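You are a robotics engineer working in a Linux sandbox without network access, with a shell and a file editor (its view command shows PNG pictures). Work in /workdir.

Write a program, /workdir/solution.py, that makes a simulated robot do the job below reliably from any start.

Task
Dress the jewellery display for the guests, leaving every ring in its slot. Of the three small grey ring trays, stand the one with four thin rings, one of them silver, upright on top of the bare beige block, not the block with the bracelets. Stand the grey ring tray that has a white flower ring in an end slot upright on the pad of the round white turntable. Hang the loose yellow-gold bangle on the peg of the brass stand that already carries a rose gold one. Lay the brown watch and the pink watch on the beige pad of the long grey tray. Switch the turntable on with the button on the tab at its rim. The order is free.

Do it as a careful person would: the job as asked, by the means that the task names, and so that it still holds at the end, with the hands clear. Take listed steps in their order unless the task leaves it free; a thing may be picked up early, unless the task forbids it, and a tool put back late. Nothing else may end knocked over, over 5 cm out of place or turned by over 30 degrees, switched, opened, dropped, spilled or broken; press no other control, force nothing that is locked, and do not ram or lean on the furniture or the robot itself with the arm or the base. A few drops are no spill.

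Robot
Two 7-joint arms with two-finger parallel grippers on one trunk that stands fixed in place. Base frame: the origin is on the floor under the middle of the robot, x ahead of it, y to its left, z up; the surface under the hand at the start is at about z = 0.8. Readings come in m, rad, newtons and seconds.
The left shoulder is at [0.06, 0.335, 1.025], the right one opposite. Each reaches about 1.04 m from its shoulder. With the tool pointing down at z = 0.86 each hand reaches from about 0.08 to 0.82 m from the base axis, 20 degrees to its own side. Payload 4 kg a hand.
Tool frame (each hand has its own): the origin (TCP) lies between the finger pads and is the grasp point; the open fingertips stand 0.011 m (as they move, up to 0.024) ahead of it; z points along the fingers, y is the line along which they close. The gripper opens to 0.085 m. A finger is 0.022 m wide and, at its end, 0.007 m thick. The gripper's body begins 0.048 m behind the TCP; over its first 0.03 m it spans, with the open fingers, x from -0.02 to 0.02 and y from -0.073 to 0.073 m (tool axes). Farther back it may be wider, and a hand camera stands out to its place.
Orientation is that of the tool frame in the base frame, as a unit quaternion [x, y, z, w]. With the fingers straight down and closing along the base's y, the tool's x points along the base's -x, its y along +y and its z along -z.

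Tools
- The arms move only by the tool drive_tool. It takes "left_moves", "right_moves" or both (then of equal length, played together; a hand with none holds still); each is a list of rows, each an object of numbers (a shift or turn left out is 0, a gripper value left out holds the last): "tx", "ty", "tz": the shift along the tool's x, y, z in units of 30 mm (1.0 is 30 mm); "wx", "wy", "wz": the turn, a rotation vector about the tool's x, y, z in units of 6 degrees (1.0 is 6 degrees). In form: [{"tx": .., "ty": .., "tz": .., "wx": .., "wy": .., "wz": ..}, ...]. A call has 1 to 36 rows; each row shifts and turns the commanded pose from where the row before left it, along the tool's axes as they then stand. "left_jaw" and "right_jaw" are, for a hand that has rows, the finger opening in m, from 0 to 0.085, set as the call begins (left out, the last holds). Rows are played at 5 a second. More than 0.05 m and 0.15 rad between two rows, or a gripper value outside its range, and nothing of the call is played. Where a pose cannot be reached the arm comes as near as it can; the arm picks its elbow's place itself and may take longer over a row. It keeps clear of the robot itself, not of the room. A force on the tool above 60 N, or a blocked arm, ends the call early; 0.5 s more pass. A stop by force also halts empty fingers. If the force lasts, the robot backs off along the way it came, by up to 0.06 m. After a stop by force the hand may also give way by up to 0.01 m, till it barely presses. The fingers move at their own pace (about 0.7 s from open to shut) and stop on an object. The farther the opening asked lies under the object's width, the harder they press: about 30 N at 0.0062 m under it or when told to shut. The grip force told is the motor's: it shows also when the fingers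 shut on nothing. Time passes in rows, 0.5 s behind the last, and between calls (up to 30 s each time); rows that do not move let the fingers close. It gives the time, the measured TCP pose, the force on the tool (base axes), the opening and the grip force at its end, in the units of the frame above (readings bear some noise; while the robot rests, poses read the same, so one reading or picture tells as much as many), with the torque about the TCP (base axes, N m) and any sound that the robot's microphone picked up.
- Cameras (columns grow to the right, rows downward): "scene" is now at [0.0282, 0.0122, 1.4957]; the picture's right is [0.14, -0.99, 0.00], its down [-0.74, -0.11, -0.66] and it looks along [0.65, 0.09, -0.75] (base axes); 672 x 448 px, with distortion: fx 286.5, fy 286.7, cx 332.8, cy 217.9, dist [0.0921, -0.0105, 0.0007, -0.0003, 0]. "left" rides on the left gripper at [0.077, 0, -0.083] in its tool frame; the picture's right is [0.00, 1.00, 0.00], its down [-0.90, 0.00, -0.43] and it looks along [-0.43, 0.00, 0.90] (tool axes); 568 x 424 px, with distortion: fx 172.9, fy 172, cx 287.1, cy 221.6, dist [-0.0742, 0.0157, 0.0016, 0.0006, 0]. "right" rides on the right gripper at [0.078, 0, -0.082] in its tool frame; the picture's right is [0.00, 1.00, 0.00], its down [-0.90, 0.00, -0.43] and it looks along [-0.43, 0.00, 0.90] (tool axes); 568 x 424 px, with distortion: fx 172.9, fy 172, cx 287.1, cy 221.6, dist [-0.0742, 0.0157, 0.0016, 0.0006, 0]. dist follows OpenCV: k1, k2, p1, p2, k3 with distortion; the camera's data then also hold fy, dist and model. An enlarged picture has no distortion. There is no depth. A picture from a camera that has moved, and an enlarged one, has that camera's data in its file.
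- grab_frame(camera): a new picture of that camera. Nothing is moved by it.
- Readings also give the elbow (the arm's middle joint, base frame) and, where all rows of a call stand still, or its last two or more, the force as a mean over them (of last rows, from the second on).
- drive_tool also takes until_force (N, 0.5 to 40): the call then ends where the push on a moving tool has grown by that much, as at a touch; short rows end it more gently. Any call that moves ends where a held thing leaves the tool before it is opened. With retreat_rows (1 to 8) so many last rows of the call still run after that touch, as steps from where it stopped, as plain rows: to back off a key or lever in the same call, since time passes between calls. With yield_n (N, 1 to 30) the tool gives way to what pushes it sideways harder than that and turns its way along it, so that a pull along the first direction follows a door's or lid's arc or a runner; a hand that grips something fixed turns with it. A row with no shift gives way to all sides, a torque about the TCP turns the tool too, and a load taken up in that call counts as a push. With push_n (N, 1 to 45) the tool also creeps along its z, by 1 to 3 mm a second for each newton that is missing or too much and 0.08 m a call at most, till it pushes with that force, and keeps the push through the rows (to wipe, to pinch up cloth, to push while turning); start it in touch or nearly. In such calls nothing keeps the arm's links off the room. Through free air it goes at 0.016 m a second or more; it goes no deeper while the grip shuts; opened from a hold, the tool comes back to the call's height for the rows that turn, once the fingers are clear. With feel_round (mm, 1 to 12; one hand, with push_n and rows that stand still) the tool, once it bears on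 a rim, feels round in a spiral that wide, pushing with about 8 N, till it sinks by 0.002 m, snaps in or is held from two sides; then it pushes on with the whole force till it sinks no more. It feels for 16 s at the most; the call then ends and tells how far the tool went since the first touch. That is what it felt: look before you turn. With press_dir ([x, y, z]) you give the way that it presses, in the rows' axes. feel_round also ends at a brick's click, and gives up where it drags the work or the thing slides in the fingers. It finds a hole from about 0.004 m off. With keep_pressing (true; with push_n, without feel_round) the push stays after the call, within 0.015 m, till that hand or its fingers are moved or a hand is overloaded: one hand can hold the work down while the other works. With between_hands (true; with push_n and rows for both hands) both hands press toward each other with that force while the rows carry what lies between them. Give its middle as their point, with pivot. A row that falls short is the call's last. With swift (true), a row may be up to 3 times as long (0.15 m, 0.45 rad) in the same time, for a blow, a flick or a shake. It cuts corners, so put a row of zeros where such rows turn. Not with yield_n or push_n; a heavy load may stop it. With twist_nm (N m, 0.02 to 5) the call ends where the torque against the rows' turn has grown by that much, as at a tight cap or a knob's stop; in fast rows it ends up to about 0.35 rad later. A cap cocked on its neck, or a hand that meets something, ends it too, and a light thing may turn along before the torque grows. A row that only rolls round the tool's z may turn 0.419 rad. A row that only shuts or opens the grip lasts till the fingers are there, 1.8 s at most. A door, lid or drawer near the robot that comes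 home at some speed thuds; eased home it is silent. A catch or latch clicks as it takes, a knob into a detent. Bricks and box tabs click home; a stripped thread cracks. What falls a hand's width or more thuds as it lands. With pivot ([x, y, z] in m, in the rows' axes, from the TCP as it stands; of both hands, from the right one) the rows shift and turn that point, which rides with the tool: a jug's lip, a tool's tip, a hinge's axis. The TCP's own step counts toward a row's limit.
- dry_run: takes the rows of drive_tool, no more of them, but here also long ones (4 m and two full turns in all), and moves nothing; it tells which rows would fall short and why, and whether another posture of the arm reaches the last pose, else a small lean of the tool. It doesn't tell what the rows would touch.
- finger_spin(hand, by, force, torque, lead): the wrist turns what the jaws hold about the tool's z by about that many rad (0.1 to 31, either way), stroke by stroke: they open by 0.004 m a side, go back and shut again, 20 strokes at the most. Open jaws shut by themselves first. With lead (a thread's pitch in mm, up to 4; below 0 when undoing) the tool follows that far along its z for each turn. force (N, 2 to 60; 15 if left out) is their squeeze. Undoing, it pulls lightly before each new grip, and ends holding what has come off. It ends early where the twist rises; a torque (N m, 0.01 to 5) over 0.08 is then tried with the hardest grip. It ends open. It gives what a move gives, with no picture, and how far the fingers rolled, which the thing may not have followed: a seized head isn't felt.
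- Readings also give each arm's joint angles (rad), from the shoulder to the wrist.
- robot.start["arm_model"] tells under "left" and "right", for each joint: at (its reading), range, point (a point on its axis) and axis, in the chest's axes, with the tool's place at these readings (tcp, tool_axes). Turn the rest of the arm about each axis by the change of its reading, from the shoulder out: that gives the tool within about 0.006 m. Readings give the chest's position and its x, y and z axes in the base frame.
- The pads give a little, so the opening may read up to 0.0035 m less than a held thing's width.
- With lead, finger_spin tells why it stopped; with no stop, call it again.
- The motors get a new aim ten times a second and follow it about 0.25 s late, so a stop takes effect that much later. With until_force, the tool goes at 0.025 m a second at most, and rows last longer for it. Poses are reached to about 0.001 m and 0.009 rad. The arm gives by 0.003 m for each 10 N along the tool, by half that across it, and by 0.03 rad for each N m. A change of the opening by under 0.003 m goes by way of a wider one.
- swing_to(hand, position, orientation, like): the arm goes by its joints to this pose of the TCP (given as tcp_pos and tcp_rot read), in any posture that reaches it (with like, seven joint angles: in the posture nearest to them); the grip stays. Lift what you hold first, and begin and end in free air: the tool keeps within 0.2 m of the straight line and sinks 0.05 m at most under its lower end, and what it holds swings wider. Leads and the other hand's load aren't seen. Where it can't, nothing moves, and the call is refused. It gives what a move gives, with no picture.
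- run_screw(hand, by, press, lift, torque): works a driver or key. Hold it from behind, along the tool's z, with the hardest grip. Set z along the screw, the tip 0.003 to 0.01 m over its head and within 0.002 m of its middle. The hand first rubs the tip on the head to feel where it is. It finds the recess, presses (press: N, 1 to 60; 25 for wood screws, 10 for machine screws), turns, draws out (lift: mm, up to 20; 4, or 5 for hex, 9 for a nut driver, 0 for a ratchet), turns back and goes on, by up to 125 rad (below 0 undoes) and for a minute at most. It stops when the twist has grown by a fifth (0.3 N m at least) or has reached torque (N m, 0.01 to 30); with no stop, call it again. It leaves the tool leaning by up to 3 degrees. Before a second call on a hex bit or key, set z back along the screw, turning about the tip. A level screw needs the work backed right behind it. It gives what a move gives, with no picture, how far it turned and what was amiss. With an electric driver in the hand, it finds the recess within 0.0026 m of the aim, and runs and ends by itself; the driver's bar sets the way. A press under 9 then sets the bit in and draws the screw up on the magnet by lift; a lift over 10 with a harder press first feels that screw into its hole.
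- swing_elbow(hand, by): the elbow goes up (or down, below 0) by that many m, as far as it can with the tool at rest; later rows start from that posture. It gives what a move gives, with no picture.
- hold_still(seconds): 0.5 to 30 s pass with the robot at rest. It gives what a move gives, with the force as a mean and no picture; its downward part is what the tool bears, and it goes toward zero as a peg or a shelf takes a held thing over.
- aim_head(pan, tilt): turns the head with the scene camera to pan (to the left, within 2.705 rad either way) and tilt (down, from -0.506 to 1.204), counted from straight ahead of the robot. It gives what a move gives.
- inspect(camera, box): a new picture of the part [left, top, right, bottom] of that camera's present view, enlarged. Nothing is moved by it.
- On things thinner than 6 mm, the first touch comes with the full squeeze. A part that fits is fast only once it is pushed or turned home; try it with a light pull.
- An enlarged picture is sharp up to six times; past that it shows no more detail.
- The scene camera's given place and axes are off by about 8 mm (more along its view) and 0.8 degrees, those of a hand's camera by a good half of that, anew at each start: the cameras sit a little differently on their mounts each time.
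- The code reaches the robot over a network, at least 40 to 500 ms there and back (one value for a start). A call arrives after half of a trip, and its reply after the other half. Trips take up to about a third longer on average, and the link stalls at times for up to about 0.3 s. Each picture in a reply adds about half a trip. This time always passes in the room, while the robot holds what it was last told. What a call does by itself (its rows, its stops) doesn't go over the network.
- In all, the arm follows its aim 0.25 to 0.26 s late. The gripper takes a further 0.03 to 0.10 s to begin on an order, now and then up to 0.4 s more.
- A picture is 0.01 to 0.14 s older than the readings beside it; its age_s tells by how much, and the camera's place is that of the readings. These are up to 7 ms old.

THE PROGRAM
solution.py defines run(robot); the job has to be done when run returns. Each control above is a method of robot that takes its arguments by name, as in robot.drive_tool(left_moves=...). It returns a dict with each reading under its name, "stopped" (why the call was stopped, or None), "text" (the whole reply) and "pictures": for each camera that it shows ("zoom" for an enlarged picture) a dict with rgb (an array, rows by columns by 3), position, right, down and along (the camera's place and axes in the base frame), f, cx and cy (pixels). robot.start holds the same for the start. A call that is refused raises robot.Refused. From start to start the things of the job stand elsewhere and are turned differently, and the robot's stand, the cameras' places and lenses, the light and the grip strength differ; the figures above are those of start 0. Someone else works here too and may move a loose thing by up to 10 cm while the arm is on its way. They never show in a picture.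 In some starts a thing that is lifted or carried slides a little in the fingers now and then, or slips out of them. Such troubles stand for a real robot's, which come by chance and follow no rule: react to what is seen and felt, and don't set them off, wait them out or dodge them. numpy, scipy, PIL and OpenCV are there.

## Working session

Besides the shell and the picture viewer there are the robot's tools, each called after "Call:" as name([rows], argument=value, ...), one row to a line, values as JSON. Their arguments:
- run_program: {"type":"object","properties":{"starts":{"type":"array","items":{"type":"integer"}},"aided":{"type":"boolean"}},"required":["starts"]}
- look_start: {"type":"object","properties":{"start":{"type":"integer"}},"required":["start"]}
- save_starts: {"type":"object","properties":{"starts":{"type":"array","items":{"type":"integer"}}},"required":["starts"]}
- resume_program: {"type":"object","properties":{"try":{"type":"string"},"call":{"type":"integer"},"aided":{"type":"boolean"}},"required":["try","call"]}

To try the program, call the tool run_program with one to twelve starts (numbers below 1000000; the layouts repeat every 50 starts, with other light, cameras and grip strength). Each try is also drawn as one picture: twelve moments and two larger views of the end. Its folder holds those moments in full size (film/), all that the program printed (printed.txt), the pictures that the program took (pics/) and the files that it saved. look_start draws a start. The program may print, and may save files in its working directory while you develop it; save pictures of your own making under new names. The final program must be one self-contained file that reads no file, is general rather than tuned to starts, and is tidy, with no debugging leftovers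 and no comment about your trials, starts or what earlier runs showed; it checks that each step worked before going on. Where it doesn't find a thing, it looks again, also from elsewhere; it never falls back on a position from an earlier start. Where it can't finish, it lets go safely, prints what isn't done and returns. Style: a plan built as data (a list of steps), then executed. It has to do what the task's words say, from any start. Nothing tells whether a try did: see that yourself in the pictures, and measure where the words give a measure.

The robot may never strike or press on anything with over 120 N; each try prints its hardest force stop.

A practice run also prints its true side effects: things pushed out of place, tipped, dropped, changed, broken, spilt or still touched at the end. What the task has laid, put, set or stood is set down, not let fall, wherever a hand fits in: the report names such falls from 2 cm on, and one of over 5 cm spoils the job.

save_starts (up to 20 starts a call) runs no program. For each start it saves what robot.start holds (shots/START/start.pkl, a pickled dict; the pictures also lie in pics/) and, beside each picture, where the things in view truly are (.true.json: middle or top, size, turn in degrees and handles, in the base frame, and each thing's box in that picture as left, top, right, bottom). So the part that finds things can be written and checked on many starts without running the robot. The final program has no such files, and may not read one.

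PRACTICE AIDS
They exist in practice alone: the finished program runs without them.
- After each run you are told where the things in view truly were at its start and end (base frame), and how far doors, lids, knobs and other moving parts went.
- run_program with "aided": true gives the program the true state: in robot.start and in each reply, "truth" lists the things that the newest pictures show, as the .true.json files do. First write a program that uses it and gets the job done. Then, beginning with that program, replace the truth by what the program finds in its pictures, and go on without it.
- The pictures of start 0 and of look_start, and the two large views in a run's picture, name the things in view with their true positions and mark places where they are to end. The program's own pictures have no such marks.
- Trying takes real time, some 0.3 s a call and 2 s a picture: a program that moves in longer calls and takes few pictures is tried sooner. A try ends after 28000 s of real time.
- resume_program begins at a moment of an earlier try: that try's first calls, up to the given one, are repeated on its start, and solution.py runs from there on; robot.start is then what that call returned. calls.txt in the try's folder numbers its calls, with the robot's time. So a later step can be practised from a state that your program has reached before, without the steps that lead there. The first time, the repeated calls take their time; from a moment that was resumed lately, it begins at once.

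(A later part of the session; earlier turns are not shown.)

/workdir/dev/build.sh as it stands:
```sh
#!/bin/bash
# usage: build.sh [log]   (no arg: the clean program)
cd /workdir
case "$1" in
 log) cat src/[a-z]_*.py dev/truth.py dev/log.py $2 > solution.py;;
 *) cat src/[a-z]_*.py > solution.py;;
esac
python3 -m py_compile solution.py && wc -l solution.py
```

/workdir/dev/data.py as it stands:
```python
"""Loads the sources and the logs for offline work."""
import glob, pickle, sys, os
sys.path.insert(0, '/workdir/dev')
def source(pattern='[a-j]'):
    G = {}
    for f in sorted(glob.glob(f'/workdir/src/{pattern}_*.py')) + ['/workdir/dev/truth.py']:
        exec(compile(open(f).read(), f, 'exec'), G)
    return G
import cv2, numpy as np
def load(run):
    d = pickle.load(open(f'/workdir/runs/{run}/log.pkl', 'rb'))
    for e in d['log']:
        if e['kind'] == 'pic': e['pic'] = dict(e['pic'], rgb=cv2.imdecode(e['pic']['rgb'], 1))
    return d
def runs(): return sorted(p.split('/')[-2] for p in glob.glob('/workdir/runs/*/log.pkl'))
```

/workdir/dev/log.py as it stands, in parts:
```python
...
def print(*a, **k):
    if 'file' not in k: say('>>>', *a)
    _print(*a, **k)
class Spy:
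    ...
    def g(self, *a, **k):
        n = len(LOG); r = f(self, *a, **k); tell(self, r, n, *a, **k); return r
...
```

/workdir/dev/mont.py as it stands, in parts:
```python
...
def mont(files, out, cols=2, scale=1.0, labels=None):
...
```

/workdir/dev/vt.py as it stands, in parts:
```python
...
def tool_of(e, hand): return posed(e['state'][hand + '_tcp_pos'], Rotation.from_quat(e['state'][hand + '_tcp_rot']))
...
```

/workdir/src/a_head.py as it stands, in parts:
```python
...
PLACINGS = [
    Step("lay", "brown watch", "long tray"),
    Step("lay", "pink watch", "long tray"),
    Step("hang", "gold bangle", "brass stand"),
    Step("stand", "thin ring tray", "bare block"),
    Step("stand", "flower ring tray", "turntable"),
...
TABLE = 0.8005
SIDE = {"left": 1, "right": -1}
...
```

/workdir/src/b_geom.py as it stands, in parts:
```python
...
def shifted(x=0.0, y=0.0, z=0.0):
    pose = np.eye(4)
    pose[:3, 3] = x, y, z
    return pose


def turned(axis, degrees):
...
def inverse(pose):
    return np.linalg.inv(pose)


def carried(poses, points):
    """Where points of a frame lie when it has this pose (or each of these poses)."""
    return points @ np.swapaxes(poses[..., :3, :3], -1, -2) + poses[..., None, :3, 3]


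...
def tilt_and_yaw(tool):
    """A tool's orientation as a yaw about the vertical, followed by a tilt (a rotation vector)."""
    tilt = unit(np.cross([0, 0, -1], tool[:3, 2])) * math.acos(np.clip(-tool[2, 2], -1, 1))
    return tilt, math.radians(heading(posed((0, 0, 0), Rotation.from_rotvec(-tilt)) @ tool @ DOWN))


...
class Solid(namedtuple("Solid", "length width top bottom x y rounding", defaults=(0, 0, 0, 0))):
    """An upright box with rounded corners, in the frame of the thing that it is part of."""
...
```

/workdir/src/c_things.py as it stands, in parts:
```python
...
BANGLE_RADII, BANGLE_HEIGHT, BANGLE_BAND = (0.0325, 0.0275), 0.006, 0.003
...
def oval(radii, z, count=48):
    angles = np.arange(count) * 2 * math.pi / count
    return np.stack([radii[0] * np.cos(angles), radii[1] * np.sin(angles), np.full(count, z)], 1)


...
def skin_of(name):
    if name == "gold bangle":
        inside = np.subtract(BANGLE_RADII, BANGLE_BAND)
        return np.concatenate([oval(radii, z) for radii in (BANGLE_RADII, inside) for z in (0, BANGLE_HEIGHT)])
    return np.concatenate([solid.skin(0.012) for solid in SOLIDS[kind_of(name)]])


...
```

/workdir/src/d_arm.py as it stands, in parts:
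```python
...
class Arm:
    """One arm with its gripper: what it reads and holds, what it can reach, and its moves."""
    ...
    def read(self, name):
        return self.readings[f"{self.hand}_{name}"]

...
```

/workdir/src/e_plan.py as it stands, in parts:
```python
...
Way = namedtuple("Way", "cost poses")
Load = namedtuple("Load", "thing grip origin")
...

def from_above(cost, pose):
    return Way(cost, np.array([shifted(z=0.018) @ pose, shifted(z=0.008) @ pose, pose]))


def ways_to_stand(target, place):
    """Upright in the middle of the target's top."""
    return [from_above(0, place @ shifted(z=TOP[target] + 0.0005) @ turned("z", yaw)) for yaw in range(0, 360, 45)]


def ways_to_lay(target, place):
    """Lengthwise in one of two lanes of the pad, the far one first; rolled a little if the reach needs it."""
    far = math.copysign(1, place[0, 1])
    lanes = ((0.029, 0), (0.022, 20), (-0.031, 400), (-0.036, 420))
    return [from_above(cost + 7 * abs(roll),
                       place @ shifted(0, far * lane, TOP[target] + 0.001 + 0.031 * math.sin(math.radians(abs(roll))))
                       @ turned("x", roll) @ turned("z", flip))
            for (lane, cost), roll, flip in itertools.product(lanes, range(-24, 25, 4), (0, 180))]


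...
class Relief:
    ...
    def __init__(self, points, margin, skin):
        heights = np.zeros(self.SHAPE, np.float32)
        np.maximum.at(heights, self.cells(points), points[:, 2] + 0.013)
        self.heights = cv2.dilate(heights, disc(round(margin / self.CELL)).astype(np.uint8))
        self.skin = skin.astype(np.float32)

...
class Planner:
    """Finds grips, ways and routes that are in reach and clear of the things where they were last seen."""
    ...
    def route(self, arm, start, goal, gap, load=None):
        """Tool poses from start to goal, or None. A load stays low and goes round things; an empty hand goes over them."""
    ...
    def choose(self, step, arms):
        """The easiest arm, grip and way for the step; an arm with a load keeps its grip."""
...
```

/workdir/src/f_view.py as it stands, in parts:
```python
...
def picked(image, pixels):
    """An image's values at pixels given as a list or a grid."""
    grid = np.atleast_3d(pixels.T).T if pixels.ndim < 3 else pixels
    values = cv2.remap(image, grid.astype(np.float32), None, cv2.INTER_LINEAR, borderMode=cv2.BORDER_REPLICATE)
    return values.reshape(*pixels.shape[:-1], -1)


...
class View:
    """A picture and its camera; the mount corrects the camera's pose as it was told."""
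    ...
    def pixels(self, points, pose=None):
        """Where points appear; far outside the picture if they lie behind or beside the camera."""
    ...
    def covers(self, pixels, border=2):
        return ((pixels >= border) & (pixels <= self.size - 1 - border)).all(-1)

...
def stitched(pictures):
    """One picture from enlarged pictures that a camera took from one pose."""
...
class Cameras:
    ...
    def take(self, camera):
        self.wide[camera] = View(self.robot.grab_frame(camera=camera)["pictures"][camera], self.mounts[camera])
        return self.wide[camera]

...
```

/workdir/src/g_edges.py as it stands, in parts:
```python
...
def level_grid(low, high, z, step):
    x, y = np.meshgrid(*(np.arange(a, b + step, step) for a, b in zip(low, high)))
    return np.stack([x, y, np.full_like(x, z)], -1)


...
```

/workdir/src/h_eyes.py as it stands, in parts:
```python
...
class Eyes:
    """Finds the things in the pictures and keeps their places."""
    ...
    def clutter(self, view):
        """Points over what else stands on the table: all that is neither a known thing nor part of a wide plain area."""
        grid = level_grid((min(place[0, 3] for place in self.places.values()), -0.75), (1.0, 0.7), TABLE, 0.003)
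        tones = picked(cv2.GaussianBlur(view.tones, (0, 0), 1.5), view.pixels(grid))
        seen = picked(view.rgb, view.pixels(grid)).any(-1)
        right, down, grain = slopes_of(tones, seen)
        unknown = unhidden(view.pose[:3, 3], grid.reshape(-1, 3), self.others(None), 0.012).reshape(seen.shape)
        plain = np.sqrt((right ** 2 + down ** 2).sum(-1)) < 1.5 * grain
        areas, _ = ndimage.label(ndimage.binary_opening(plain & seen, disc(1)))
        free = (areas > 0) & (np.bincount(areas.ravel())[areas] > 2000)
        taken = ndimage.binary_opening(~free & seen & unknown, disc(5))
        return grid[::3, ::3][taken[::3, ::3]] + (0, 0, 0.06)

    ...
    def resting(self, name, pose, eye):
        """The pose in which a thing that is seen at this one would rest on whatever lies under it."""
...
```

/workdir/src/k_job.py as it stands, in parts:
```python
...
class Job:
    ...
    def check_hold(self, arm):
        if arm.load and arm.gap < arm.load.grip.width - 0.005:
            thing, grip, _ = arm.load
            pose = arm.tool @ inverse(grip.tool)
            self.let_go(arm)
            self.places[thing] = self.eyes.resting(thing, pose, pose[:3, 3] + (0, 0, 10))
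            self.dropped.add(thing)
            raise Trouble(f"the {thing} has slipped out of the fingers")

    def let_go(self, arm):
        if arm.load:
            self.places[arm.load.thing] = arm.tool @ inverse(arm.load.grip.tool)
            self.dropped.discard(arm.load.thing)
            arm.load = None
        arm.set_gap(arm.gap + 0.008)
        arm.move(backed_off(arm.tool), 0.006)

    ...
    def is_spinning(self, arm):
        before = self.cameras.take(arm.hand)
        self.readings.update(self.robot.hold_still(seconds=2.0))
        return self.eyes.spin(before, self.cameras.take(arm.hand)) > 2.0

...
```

```bash
cd /workdir && python3 - <<'E'
import re
def sub(f, a, b):
    s = open(f).read(); assert s.count(a) == 1, (f, a, s.count(a)); open(f, 'w').write(s.replace(a, b))
sub('src/k_job.py', "self.cameras.take(arm.hand)) > 2.0", "self.cameras.take(arm.hand)) > 10")
sub('src/e_plan.py', '''def from_above(cost, pose):
    return Way(cost, np.array([shifted(z=0.018) @ pose, shifted(z=0.008) @ pose, pose]))
''', '''def from_above(cost, pose, sag):
    """Straight down; the last stretch is as long as the thing can have sagged in the fingers."""
    return Way(cost, np.array([shifted(z=sag + 0.009) @ pose, shifted(z=sag) @ pose, pose]))
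''')
sub('src/e_plan.py', '''@ turned("z", yaw)) for yaw in range(0, 360, 45)]''', '''@ turned("z", yaw), 0.016) for yaw in range(0, 360, 45)]''')
sub('src/e_plan.py', '''@ turned("x", roll) @ turned("z", flip))''', '''@ turned("x", roll) @ turned("z", flip), 0.009)''')
sub('src/e_plan.py', "points[:, 2] + 0.013)", "points[:, 2] + 0.017)")
sub('src/k_job.py', '''            thing, grip, _ = arm.load
            pose = arm.tool @ inverse(grip.tool)
            self.let_go(arm)
            self.places[thing] = self.eyes.resting(thing, pose, pose[:3, 3] + (0, 0, 10))
''', '''            thing = arm.load.thing
            self.let_go(arm)
''')
sub('src/k_job.py', '''            self.places[arm.load.thing] = arm.tool @ inverse(arm.load.grip.tool)
            self.dropped.discard(arm.load.thing)
''', '''            thing, pose = arm.load.thing, arm.tool @ inverse(arm.load.grip.tool)
            at_peg = thing == "gold bangle" and pose[2, 3] > TABLE + 0.11
            self.places[thing] = pose if at_peg else self.eyes.resting(thing, pose, pose[:3, 3] + (0, 0, 10))
            self.dropped.discard(thing)
''')
E
cat dev/t9.py dev/vt.py dev/mont.py
```

```text
from t8 import *
def restore(run):
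    d=load(run); c=Cam(); c.mounts,places,white=pickle.load(open(f'/workdir/runs/{run}/cal.pkl','rb')); E=Eyes(c,places); E.white=white
    return d,c,E
if __name__=='__main__':
    ims=[]
    for r in sys.argv[1:]:
        d,c,E=restore(r); v,P=pano(d,c.mounts['scene'])
        im=draw(v,[(p,MODELS[kind_of(n)].edges,[],(0,0,255)) for n,p in E.places.items()])
        for n,p in E.places.items(): cv2.putText(im,n[:8],tuple(v.pixels(p[None,:3,3])[0].astype(int)+[-30,45]),0,0.7,(255,0,0),2)
        ims.append(fitbox(im[:,300:-200],950,600))
        print(r, 'switch' , any('switch' in t['name'] for e in d['log'][:20] if e['kind']=='pic' for t in e['truth'] or []))
        for sc,p in search(v,[],MODELS['bracelet block'],*WORKTOP,TABLE)[:5]: print('  ',round(sc,2),np.round(p[:2,3],2),np.round(tones_of(v,'bracelet block',p)-E.white,2),round(clearance(carried(p,skin_of('bracelet block')),E.places,['bracelet block']),4))
    mont(ims,'../view/a.png',2)
"""Helpers for offline vision tests."""
from data import *
from mont import mont
G = source(); globals().update({k: v for k, v in G.items() if not k.startswith('__')})
def tool_of(e, hand): return posed(e['state'][hand + '_tcp_pos'], Rotation.from_quat(e['state'][hand + '_tcp_rot']))
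def screens_of(e):
    h = e['camera']
    return [] if h == 'scene' else [(tool_of(e, h), gripper_solids(e['state'][h + '_finger_gap']))]
def truth_of(e, fresh=False): return truth_places(list(e['truth']) if fresh else list(e['all'].values()))
def draw(view, items, scale=1, crop=None):
    im = cv2.resize(view.rgb[..., ::-1].copy(), None, fx=scale, fy=scale, interpolation=cv2.INTER_CUBIC)
    allp = []
    for pose, edges, screens, col in items:
        _, px, n = in_picture(view, pose, edges, screens)
        for p in (px + 0.5) * scale - 0.5:
            cv2.circle(im, tuple(int(round(16 * v)) for v in p), 10, col, -1, cv2.LINE_AA, 4); allp.append(p)
    if crop and allp:
        a = np.maximum(np.min(allp, 0) - crop, 0).astype(int); b = (np.max(allp, 0) + crop).astype(int)
        im = im[a[1]:b[1], a[0]:b[0]]
    return im
def fitbox(im, w, h):
    s = min(w / im.shape[1], h / im.shape[0]); return cv2.resize(im, None, fx=s, fy=s, interpolation=cv2.INTER_AREA if s < 1 else cv2.INTER_CUBIC)
import sys, cv2, numpy as np
def mont(files, out, cols=2, scale=1.0, labels=None):
    ims=[cv2.imread(f) if isinstance(f,str) else f for f in files]
    ims=[cv2.resize(i,None,fx=scale,fy=scale,interpolation=cv2.INTER_CUBIC if scale>1 else cv2.INTER_AREA) for i in ims]
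    h=max(i.shape[0] for i in ims); w=max(i.shape[1] for i in ims)
    rows=(len(ims)+cols-1)//cols
    M=np.zeros((rows*h,cols*w,3),np.uint8)
    for k,i in enumerate(ims):
        r,c=divmod(k,cols); M[r*h:r*h+i.shape[0],c*w:c*w+i.shape[1]]=i
        if labels: cv2.putText(M,str(labels[k]),(c*w+5,r*h+18),0,0.6,(0,255,0),2)
    cv2.imwrite(out,M)
if __name__=='__main__':
    mont(sys.argv[4:],sys.argv[1],int(sys.argv[2]),float(sys.argv[3]))
```

```bash
cd /workdir && python3 - <<'E'
def sub(f, a, b):
    s = open(f).read(); assert s.count(a) == 1, (f, a, s.count(a)); open(f, 'w').write(s.replace(a, b))
sub('src/h_eyes.py', '''        """Points over what else stands on the table: all that is neither a known thing nor part of a wide plain area."""
        grid = level_grid((min(place[0, 3] for place in self.places.values()), -0.75), (1.0, 0.7), TABLE, 0.003)''',
'''        """Points over what else may stand on the table: all but the known things and the areas seen to be wide and plain."""
        grid = level_grid((min(place[0, 3] for place in self.places.values()), -0.95), (1.1, 0.95), TABLE, 0.003)''')
sub('src/h_eyes.py', "~free & seen & unknown", "~free & unknown")
E
cat > dev/n0.py <<'E'
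"""Offline helpers for logs of the full program."""
from vt import *
class Cam: pass
def restore(run):
    d = load(run); e = next(x for x in d['log'] if x['kind'] == 'seek'); c = Cam(); c.mounts = e['mounts']
    E = Eyes(c, dict(e['before'])); E.white = e['white']; d['pics'] = [x for x in d['log'] if x['kind'] == 'pic']
    return d, c, E
def pano(d, c): return View(stitched([e['pic'] for e in d['pics'][9:15]]), c.mounts['scene'])
def seeks(d):
    last = None
    for e in d['log']:
        if e['kind'] == 'pic': last = e
        elif e['kind'] == 'seek': yield e, last, View(last['pic'], e['mounts'][last['camera']]), [(a, [Solid(*x) for x in b]) for a, b in e['screens']]
E
cat > dev/n1.py <<'E'
from n0 import *
ims=[]
for r in sys.argv[1:]:
    d,c,E=restore(r); v=pano(d,c)
    grid = level_grid((0.1, -1), (1.15, 1), TABLE, 0.003)
    im=picked(v.rgb,v.pixels(grid))[...,::-1].copy()
    for p in E.clutter(v):
        i,j=int((p[1]+1)/0.003),int((p[0]-0.1)/0.003); im[i,j]=(255,0,0)
    im=np.ascontiguousarray(np.rot90(im,1)[:, ::-1])
    cv2.putText(im,r,(5,345),0,0.5,(0,0,255),1)
    ims.append(im)
mont(ims,'../view/a.png',2,1.3)
E
cd dev && export OMP_NUM_THREADS=1 OPENBLAS_NUM_THREADS=1 && python3 n1.py 008_start0 008_start1 008_start6 008_start8
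```

```text
(no output)
```

View /workdir/view/a.png

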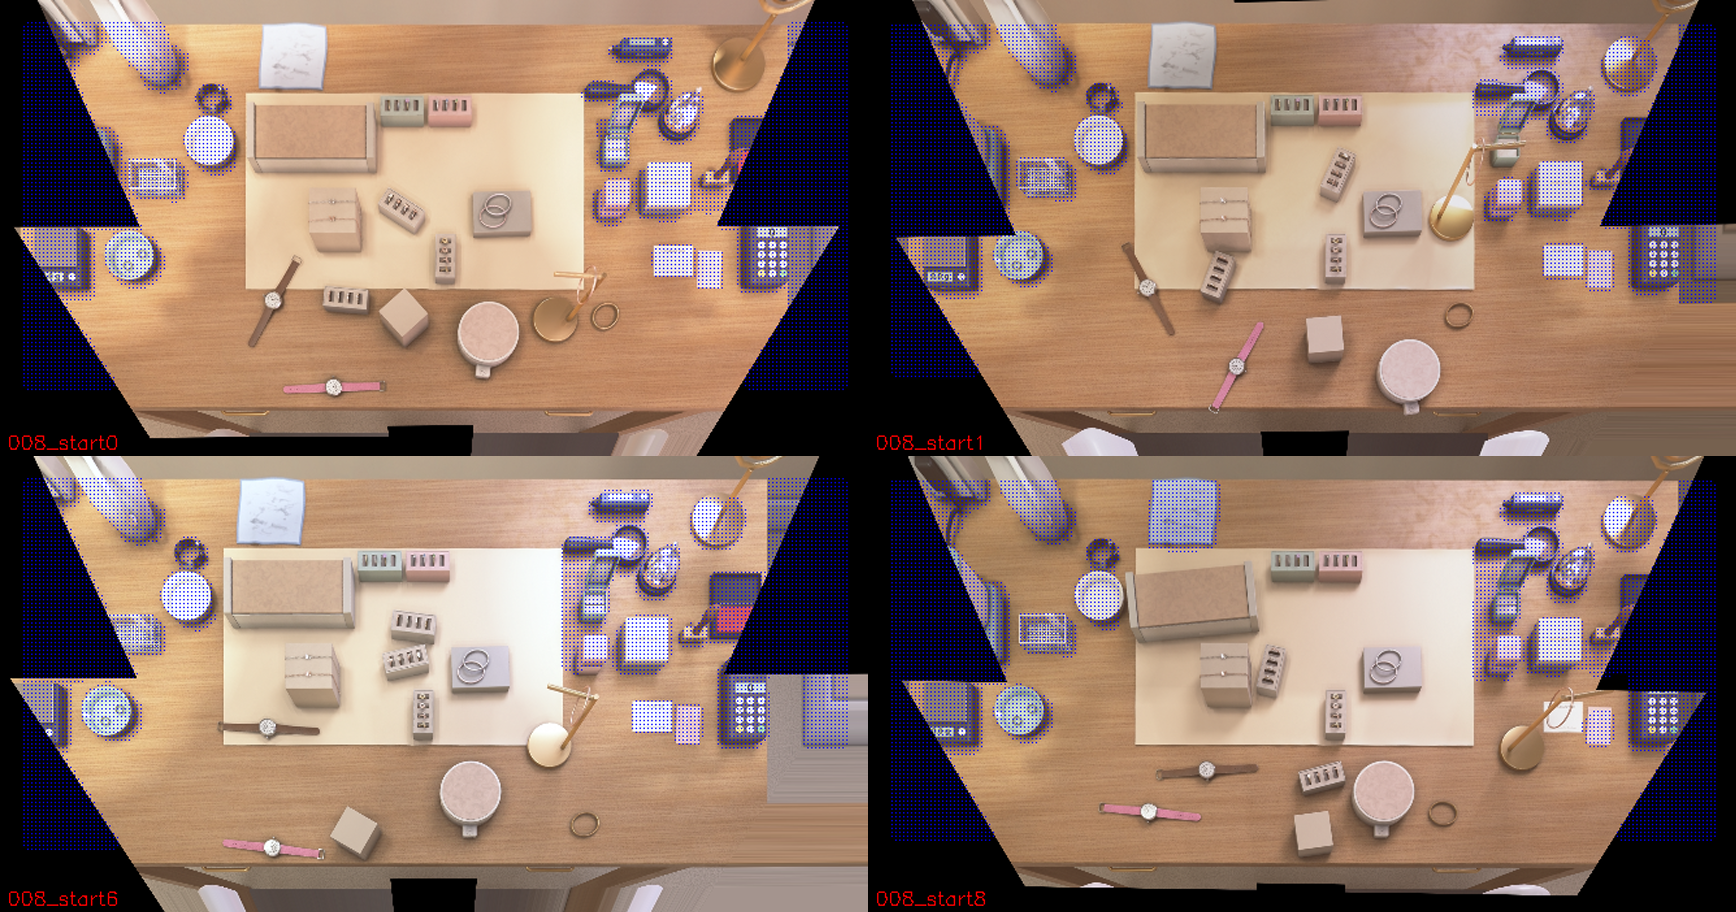

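```bash
cd /workdir && python3 - <<'E'
def sub(f, a, b):
    s = open(f).read(); assert s.count(a) == 1, (f, a, s.count(a)); open(f, 'w').write(s.replace(a, b))
sub('src/h_eyes.py', '''        tones = picked(cv2.GaussianBlur(view.tones, (0, 0), 1.5), view.pixels(grid))
        seen = picked(view.rgb, view.pixels(grid)).any(-1)
''','''        pixels = view.pixels(grid)
        tones = picked(cv2.GaussianBlur(view.tones, (0, 0), 1.5), pixels)
        seen = view.covers(pixels) & picked(view.rgb, pixels).any(-1)
''')
E
sed -n 148,165p runs/008_start8/calls.txt | cut -c1-260; cat runs/008_start8/printed.txt | head
```

```text
148 301.9 s grab_frame
149 304.3 s drive_tool
150 305.7 s drive_tool
151 309.3 s dry_run
152 316.3 s drive_tool
153 323.3 s drive_tool
154 323.4 s grab_frame
155 324.2 s dry_run
156 325.2 s drive_tool
157 326.0 s drive_tool
158 330.6 s drive_tool
159 332.8 s drive_tool
160 337.6 s drive_tool
161 338.9 s drive_tool
162 340.5 s drive_tool
163 342.7 s drive_tool
164 344.4 s drive_tool
165 344.5 s grab_frame
```

```bash
cd /workdir/dev && cat > n2.py <<'E'
from n0 import *
import types
d,c,E=restore('008_start8'); v=pano(d,c); cl=E.clutter(v)
e=[x for x in d['log'] if x['kind']=='seek' and x['name']=='gold bangle'][2]
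P=dict(e['places']); st=d['start']; rb=types.SimpleNamespace(start=st); arms=[Arm(rb,dict(st),h) for h in SIDE]; pl=Planner(P)
ims=[]
for clut in (cl[(cl[:,1]>-0.75)&(cl[:,0]<1.0)&(cl[:,0]>0.45)], cl):
    pl.clutter=clut
    step=PLACINGS[2]; arm,g,w=pl.choose(step,arms); L=Load(step.thing,g,None)
    r=pl.route(arm,shifted(z=0.012)@P[step.thing]@g.tool,w.poses[0]@g.tool,g.width,L)
    grid = level_grid((0.1, -1), (1.15, 0), TABLE, 0.002)
    im=picked(v.rgb,v.pixels(grid))[...,::-1].copy()
    px=lambda p:np.stack([(p[...,0]-0.1)/0.002,(p[...,1]+1)/0.002],-1).astype(np.int32)
    for p in px(clut):
        if 0<=p[1]<len(im): im[p[1],p[0]]=(255,0,0)
    for t in r:
        q=t@inverse(g.tool); l=carried(q,skin_of(step.thing))[:,2].min()-TABLE
        col=(0,int(max(0,200-l*2500)),int(min(255,l*4000)))
        cv2.polylines(im,[px(carried(q,oval(BANGLE_RADII,0)))],True,col); cv2.polylines(im,[px(carried(t,np.array([[0,0,0],[0,0,-0.15]])))],False,(0,0,0))
    ims.append(np.ascontiguousarray(np.rot90(im,1)[:, ::-1]))
mont(ims,'../view/a.png',2,1.3)
E
export OMP_NUM_THREADS=1 OPENBLAS_NUM_THREADS=1 && python3 n2.py
```

```text
(no output)
```

View /workdir/view/a.png

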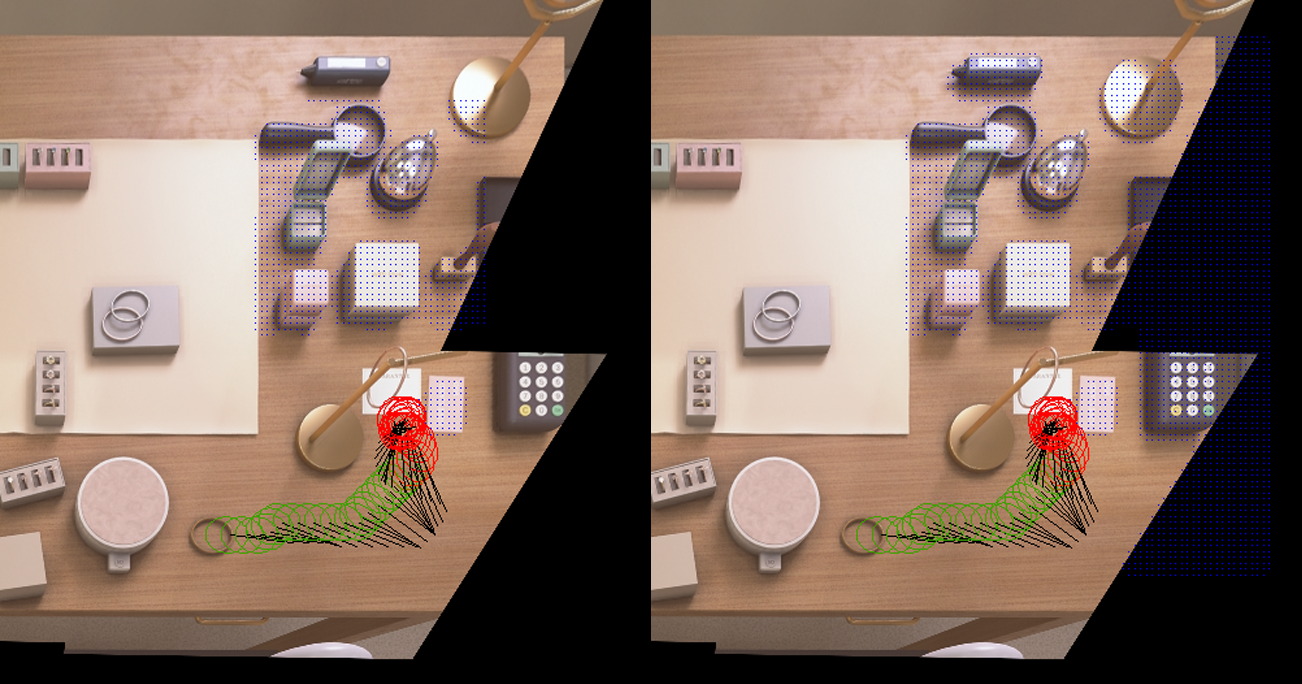

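```bash
cd /workdir/dev && cat > n2.py <<'E'
from n0 import *
import types
d,c,E=restore('008_start8'); v=pano(d,c); cl=E.clutter(v)
S=list(seeks(d))
for i,(e,p,view,sc) in enumerate(S):
    if 275<p['state']['time']<345: print(i,e['name'],p['camera'],p['state']['time'],p['state']['right_tcp_pos'],np.round(tilt_and_yaw(tool_of(p,'right'))[1]*57.3))
k=[i for i,(e,p,_,_) in enumerate(S) if e['name']=='brass stand' and p['camera']=='right'][0]
P=dict(S[k-1][0]['places']); st=d['start']; rb=types.SimpleNamespace(start=st); arms=[Arm(rb,dict(st),h) for h in SIDE]; pl=Planner(P)
ims=[]
for clut in (cl[(cl[:,1]>-0.75)&(cl[:,0]<1.0)&(cl[:,0]>0.45)], cl):
    pl.clutter=clut
    step=PLACINGS[2]; arm,g,w=pl.choose(step,arms); L=Load(step.thing,g,None)
    r=pl.route(arm,shifted(z=0.012)@tool_of(S[k-1][1],'right'),tool_of(S[k][1],'right'),0.0539,L); print(len(r))
    grid = level_grid((0.1, -1), (1.15, 0), TABLE, 0.002)
    im=picked(v.rgb,v.pixels(grid))[...,::-1].copy()
    px=lambda p:np.stack([(p[...,0]-0.1)/0.002,(p[...,1]+1)/0.002],-1).astype(np.int32)
    for p in px(clut):
        if 0<=p[1]<len(im): im[p[1],p[0]]=(255,0,0)
    for t in r:
        q=t@inverse(g.tool); l=carried(q,skin_of(step.thing))[:,2].min()-TABLE
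        col=(0,int(max(0,200-l*2500)),int(min(255,l*4000)))
        cv2.polylines(im,[px(carried(q,oval(BANGLE_RADII,0)))],True,col); cv2.polylines(im,[px(carried(t,np.array([[0,0,0],[0,0,-0.15]])))],False,(0,0,0))
    ims.append(np.ascontiguousarray(np.rot90(im,1)[:, ::-1]))
mont(ims,'../view/a.png',2,1.3)
E
export OMP_NUM_THREADS=1 OPENBLAS_NUM_THREADS=1 && python3 n2.py
```

```text
23 brass stand scene 281.0 [0.3296, -0.5776, 1.1311] 180.0
24 gold bangle scene 281.0 [0.3296, -0.5776, 1.1311] 180.0
25 gold bangle right 292.6 [0.3243, -0.3526, 0.8912] -96.0
26 gold bangle right 296.1 [0.3257, -0.3531, 0.8662] -93.0
27 gold bangle right 301.9 [0.3267, -0.3308, 0.8237] -92.0
28 brass stand right 323.3 [0.4893, -0.616, 0.986] 99.0
29 gold bangle right 344.4 [0.4819, -0.5753, 0.9687] 97.0
78
45
```

View /workdir/view/a.png

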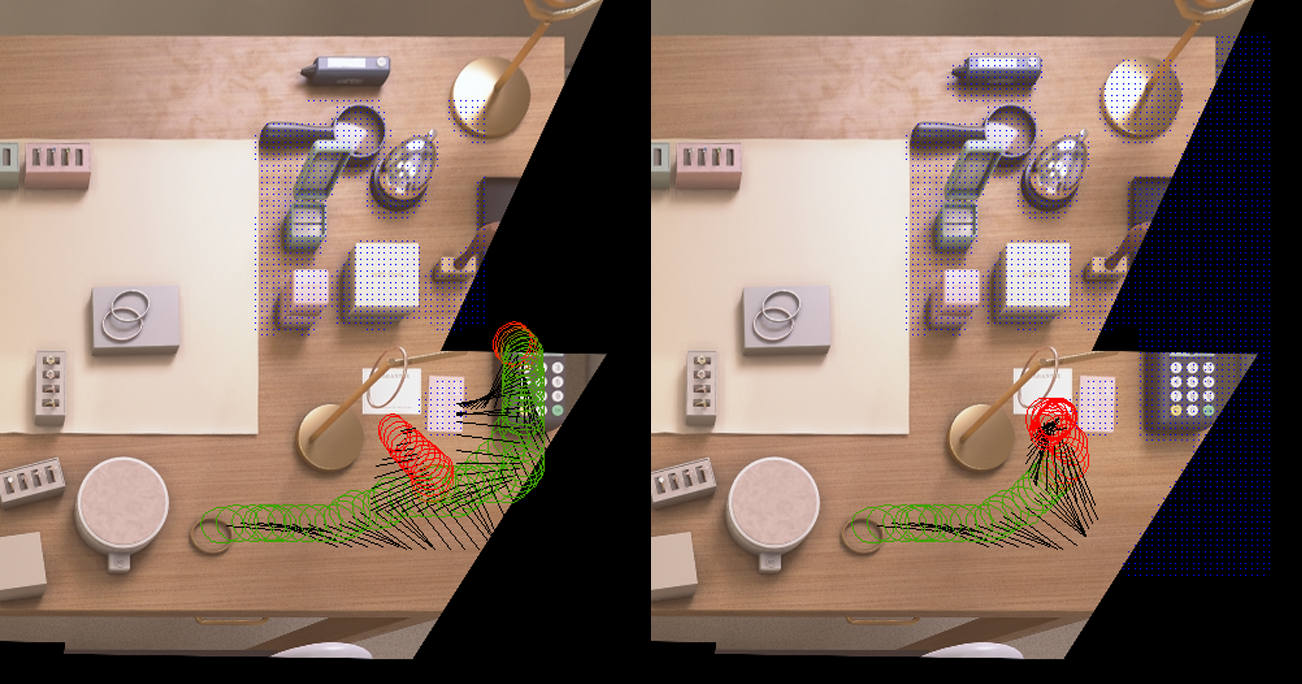

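```bash
cd /workdir
cat > dev/tr.sh <<'E'
#!/bin/bash
# brief traces of a run: tr.sh 009
for d in /workdir/runs/$1_start*; do echo "#### $(basename $d)"; awk '/== step tell apart/{t=1} (t || !/seek .* ok /)' $d/trace.txt | grep -vE "seek .* ok( \[[^B]*| )$|stock missing \[\]|rings |choose|picked|let go|== step .* True|^.{7}stop call .* (2\.0|5\.0) " | cut -c1-170; grep -E "rings " $d/trace.txt | sed -E 's/.*rings (.).* tray /\1/' | tr -d '\n'; echo; tail -1 $d/trace.txt; done
E
chmod +x dev/tr.sh; dev/build.sh log
```

```text
1653 solution.py
```

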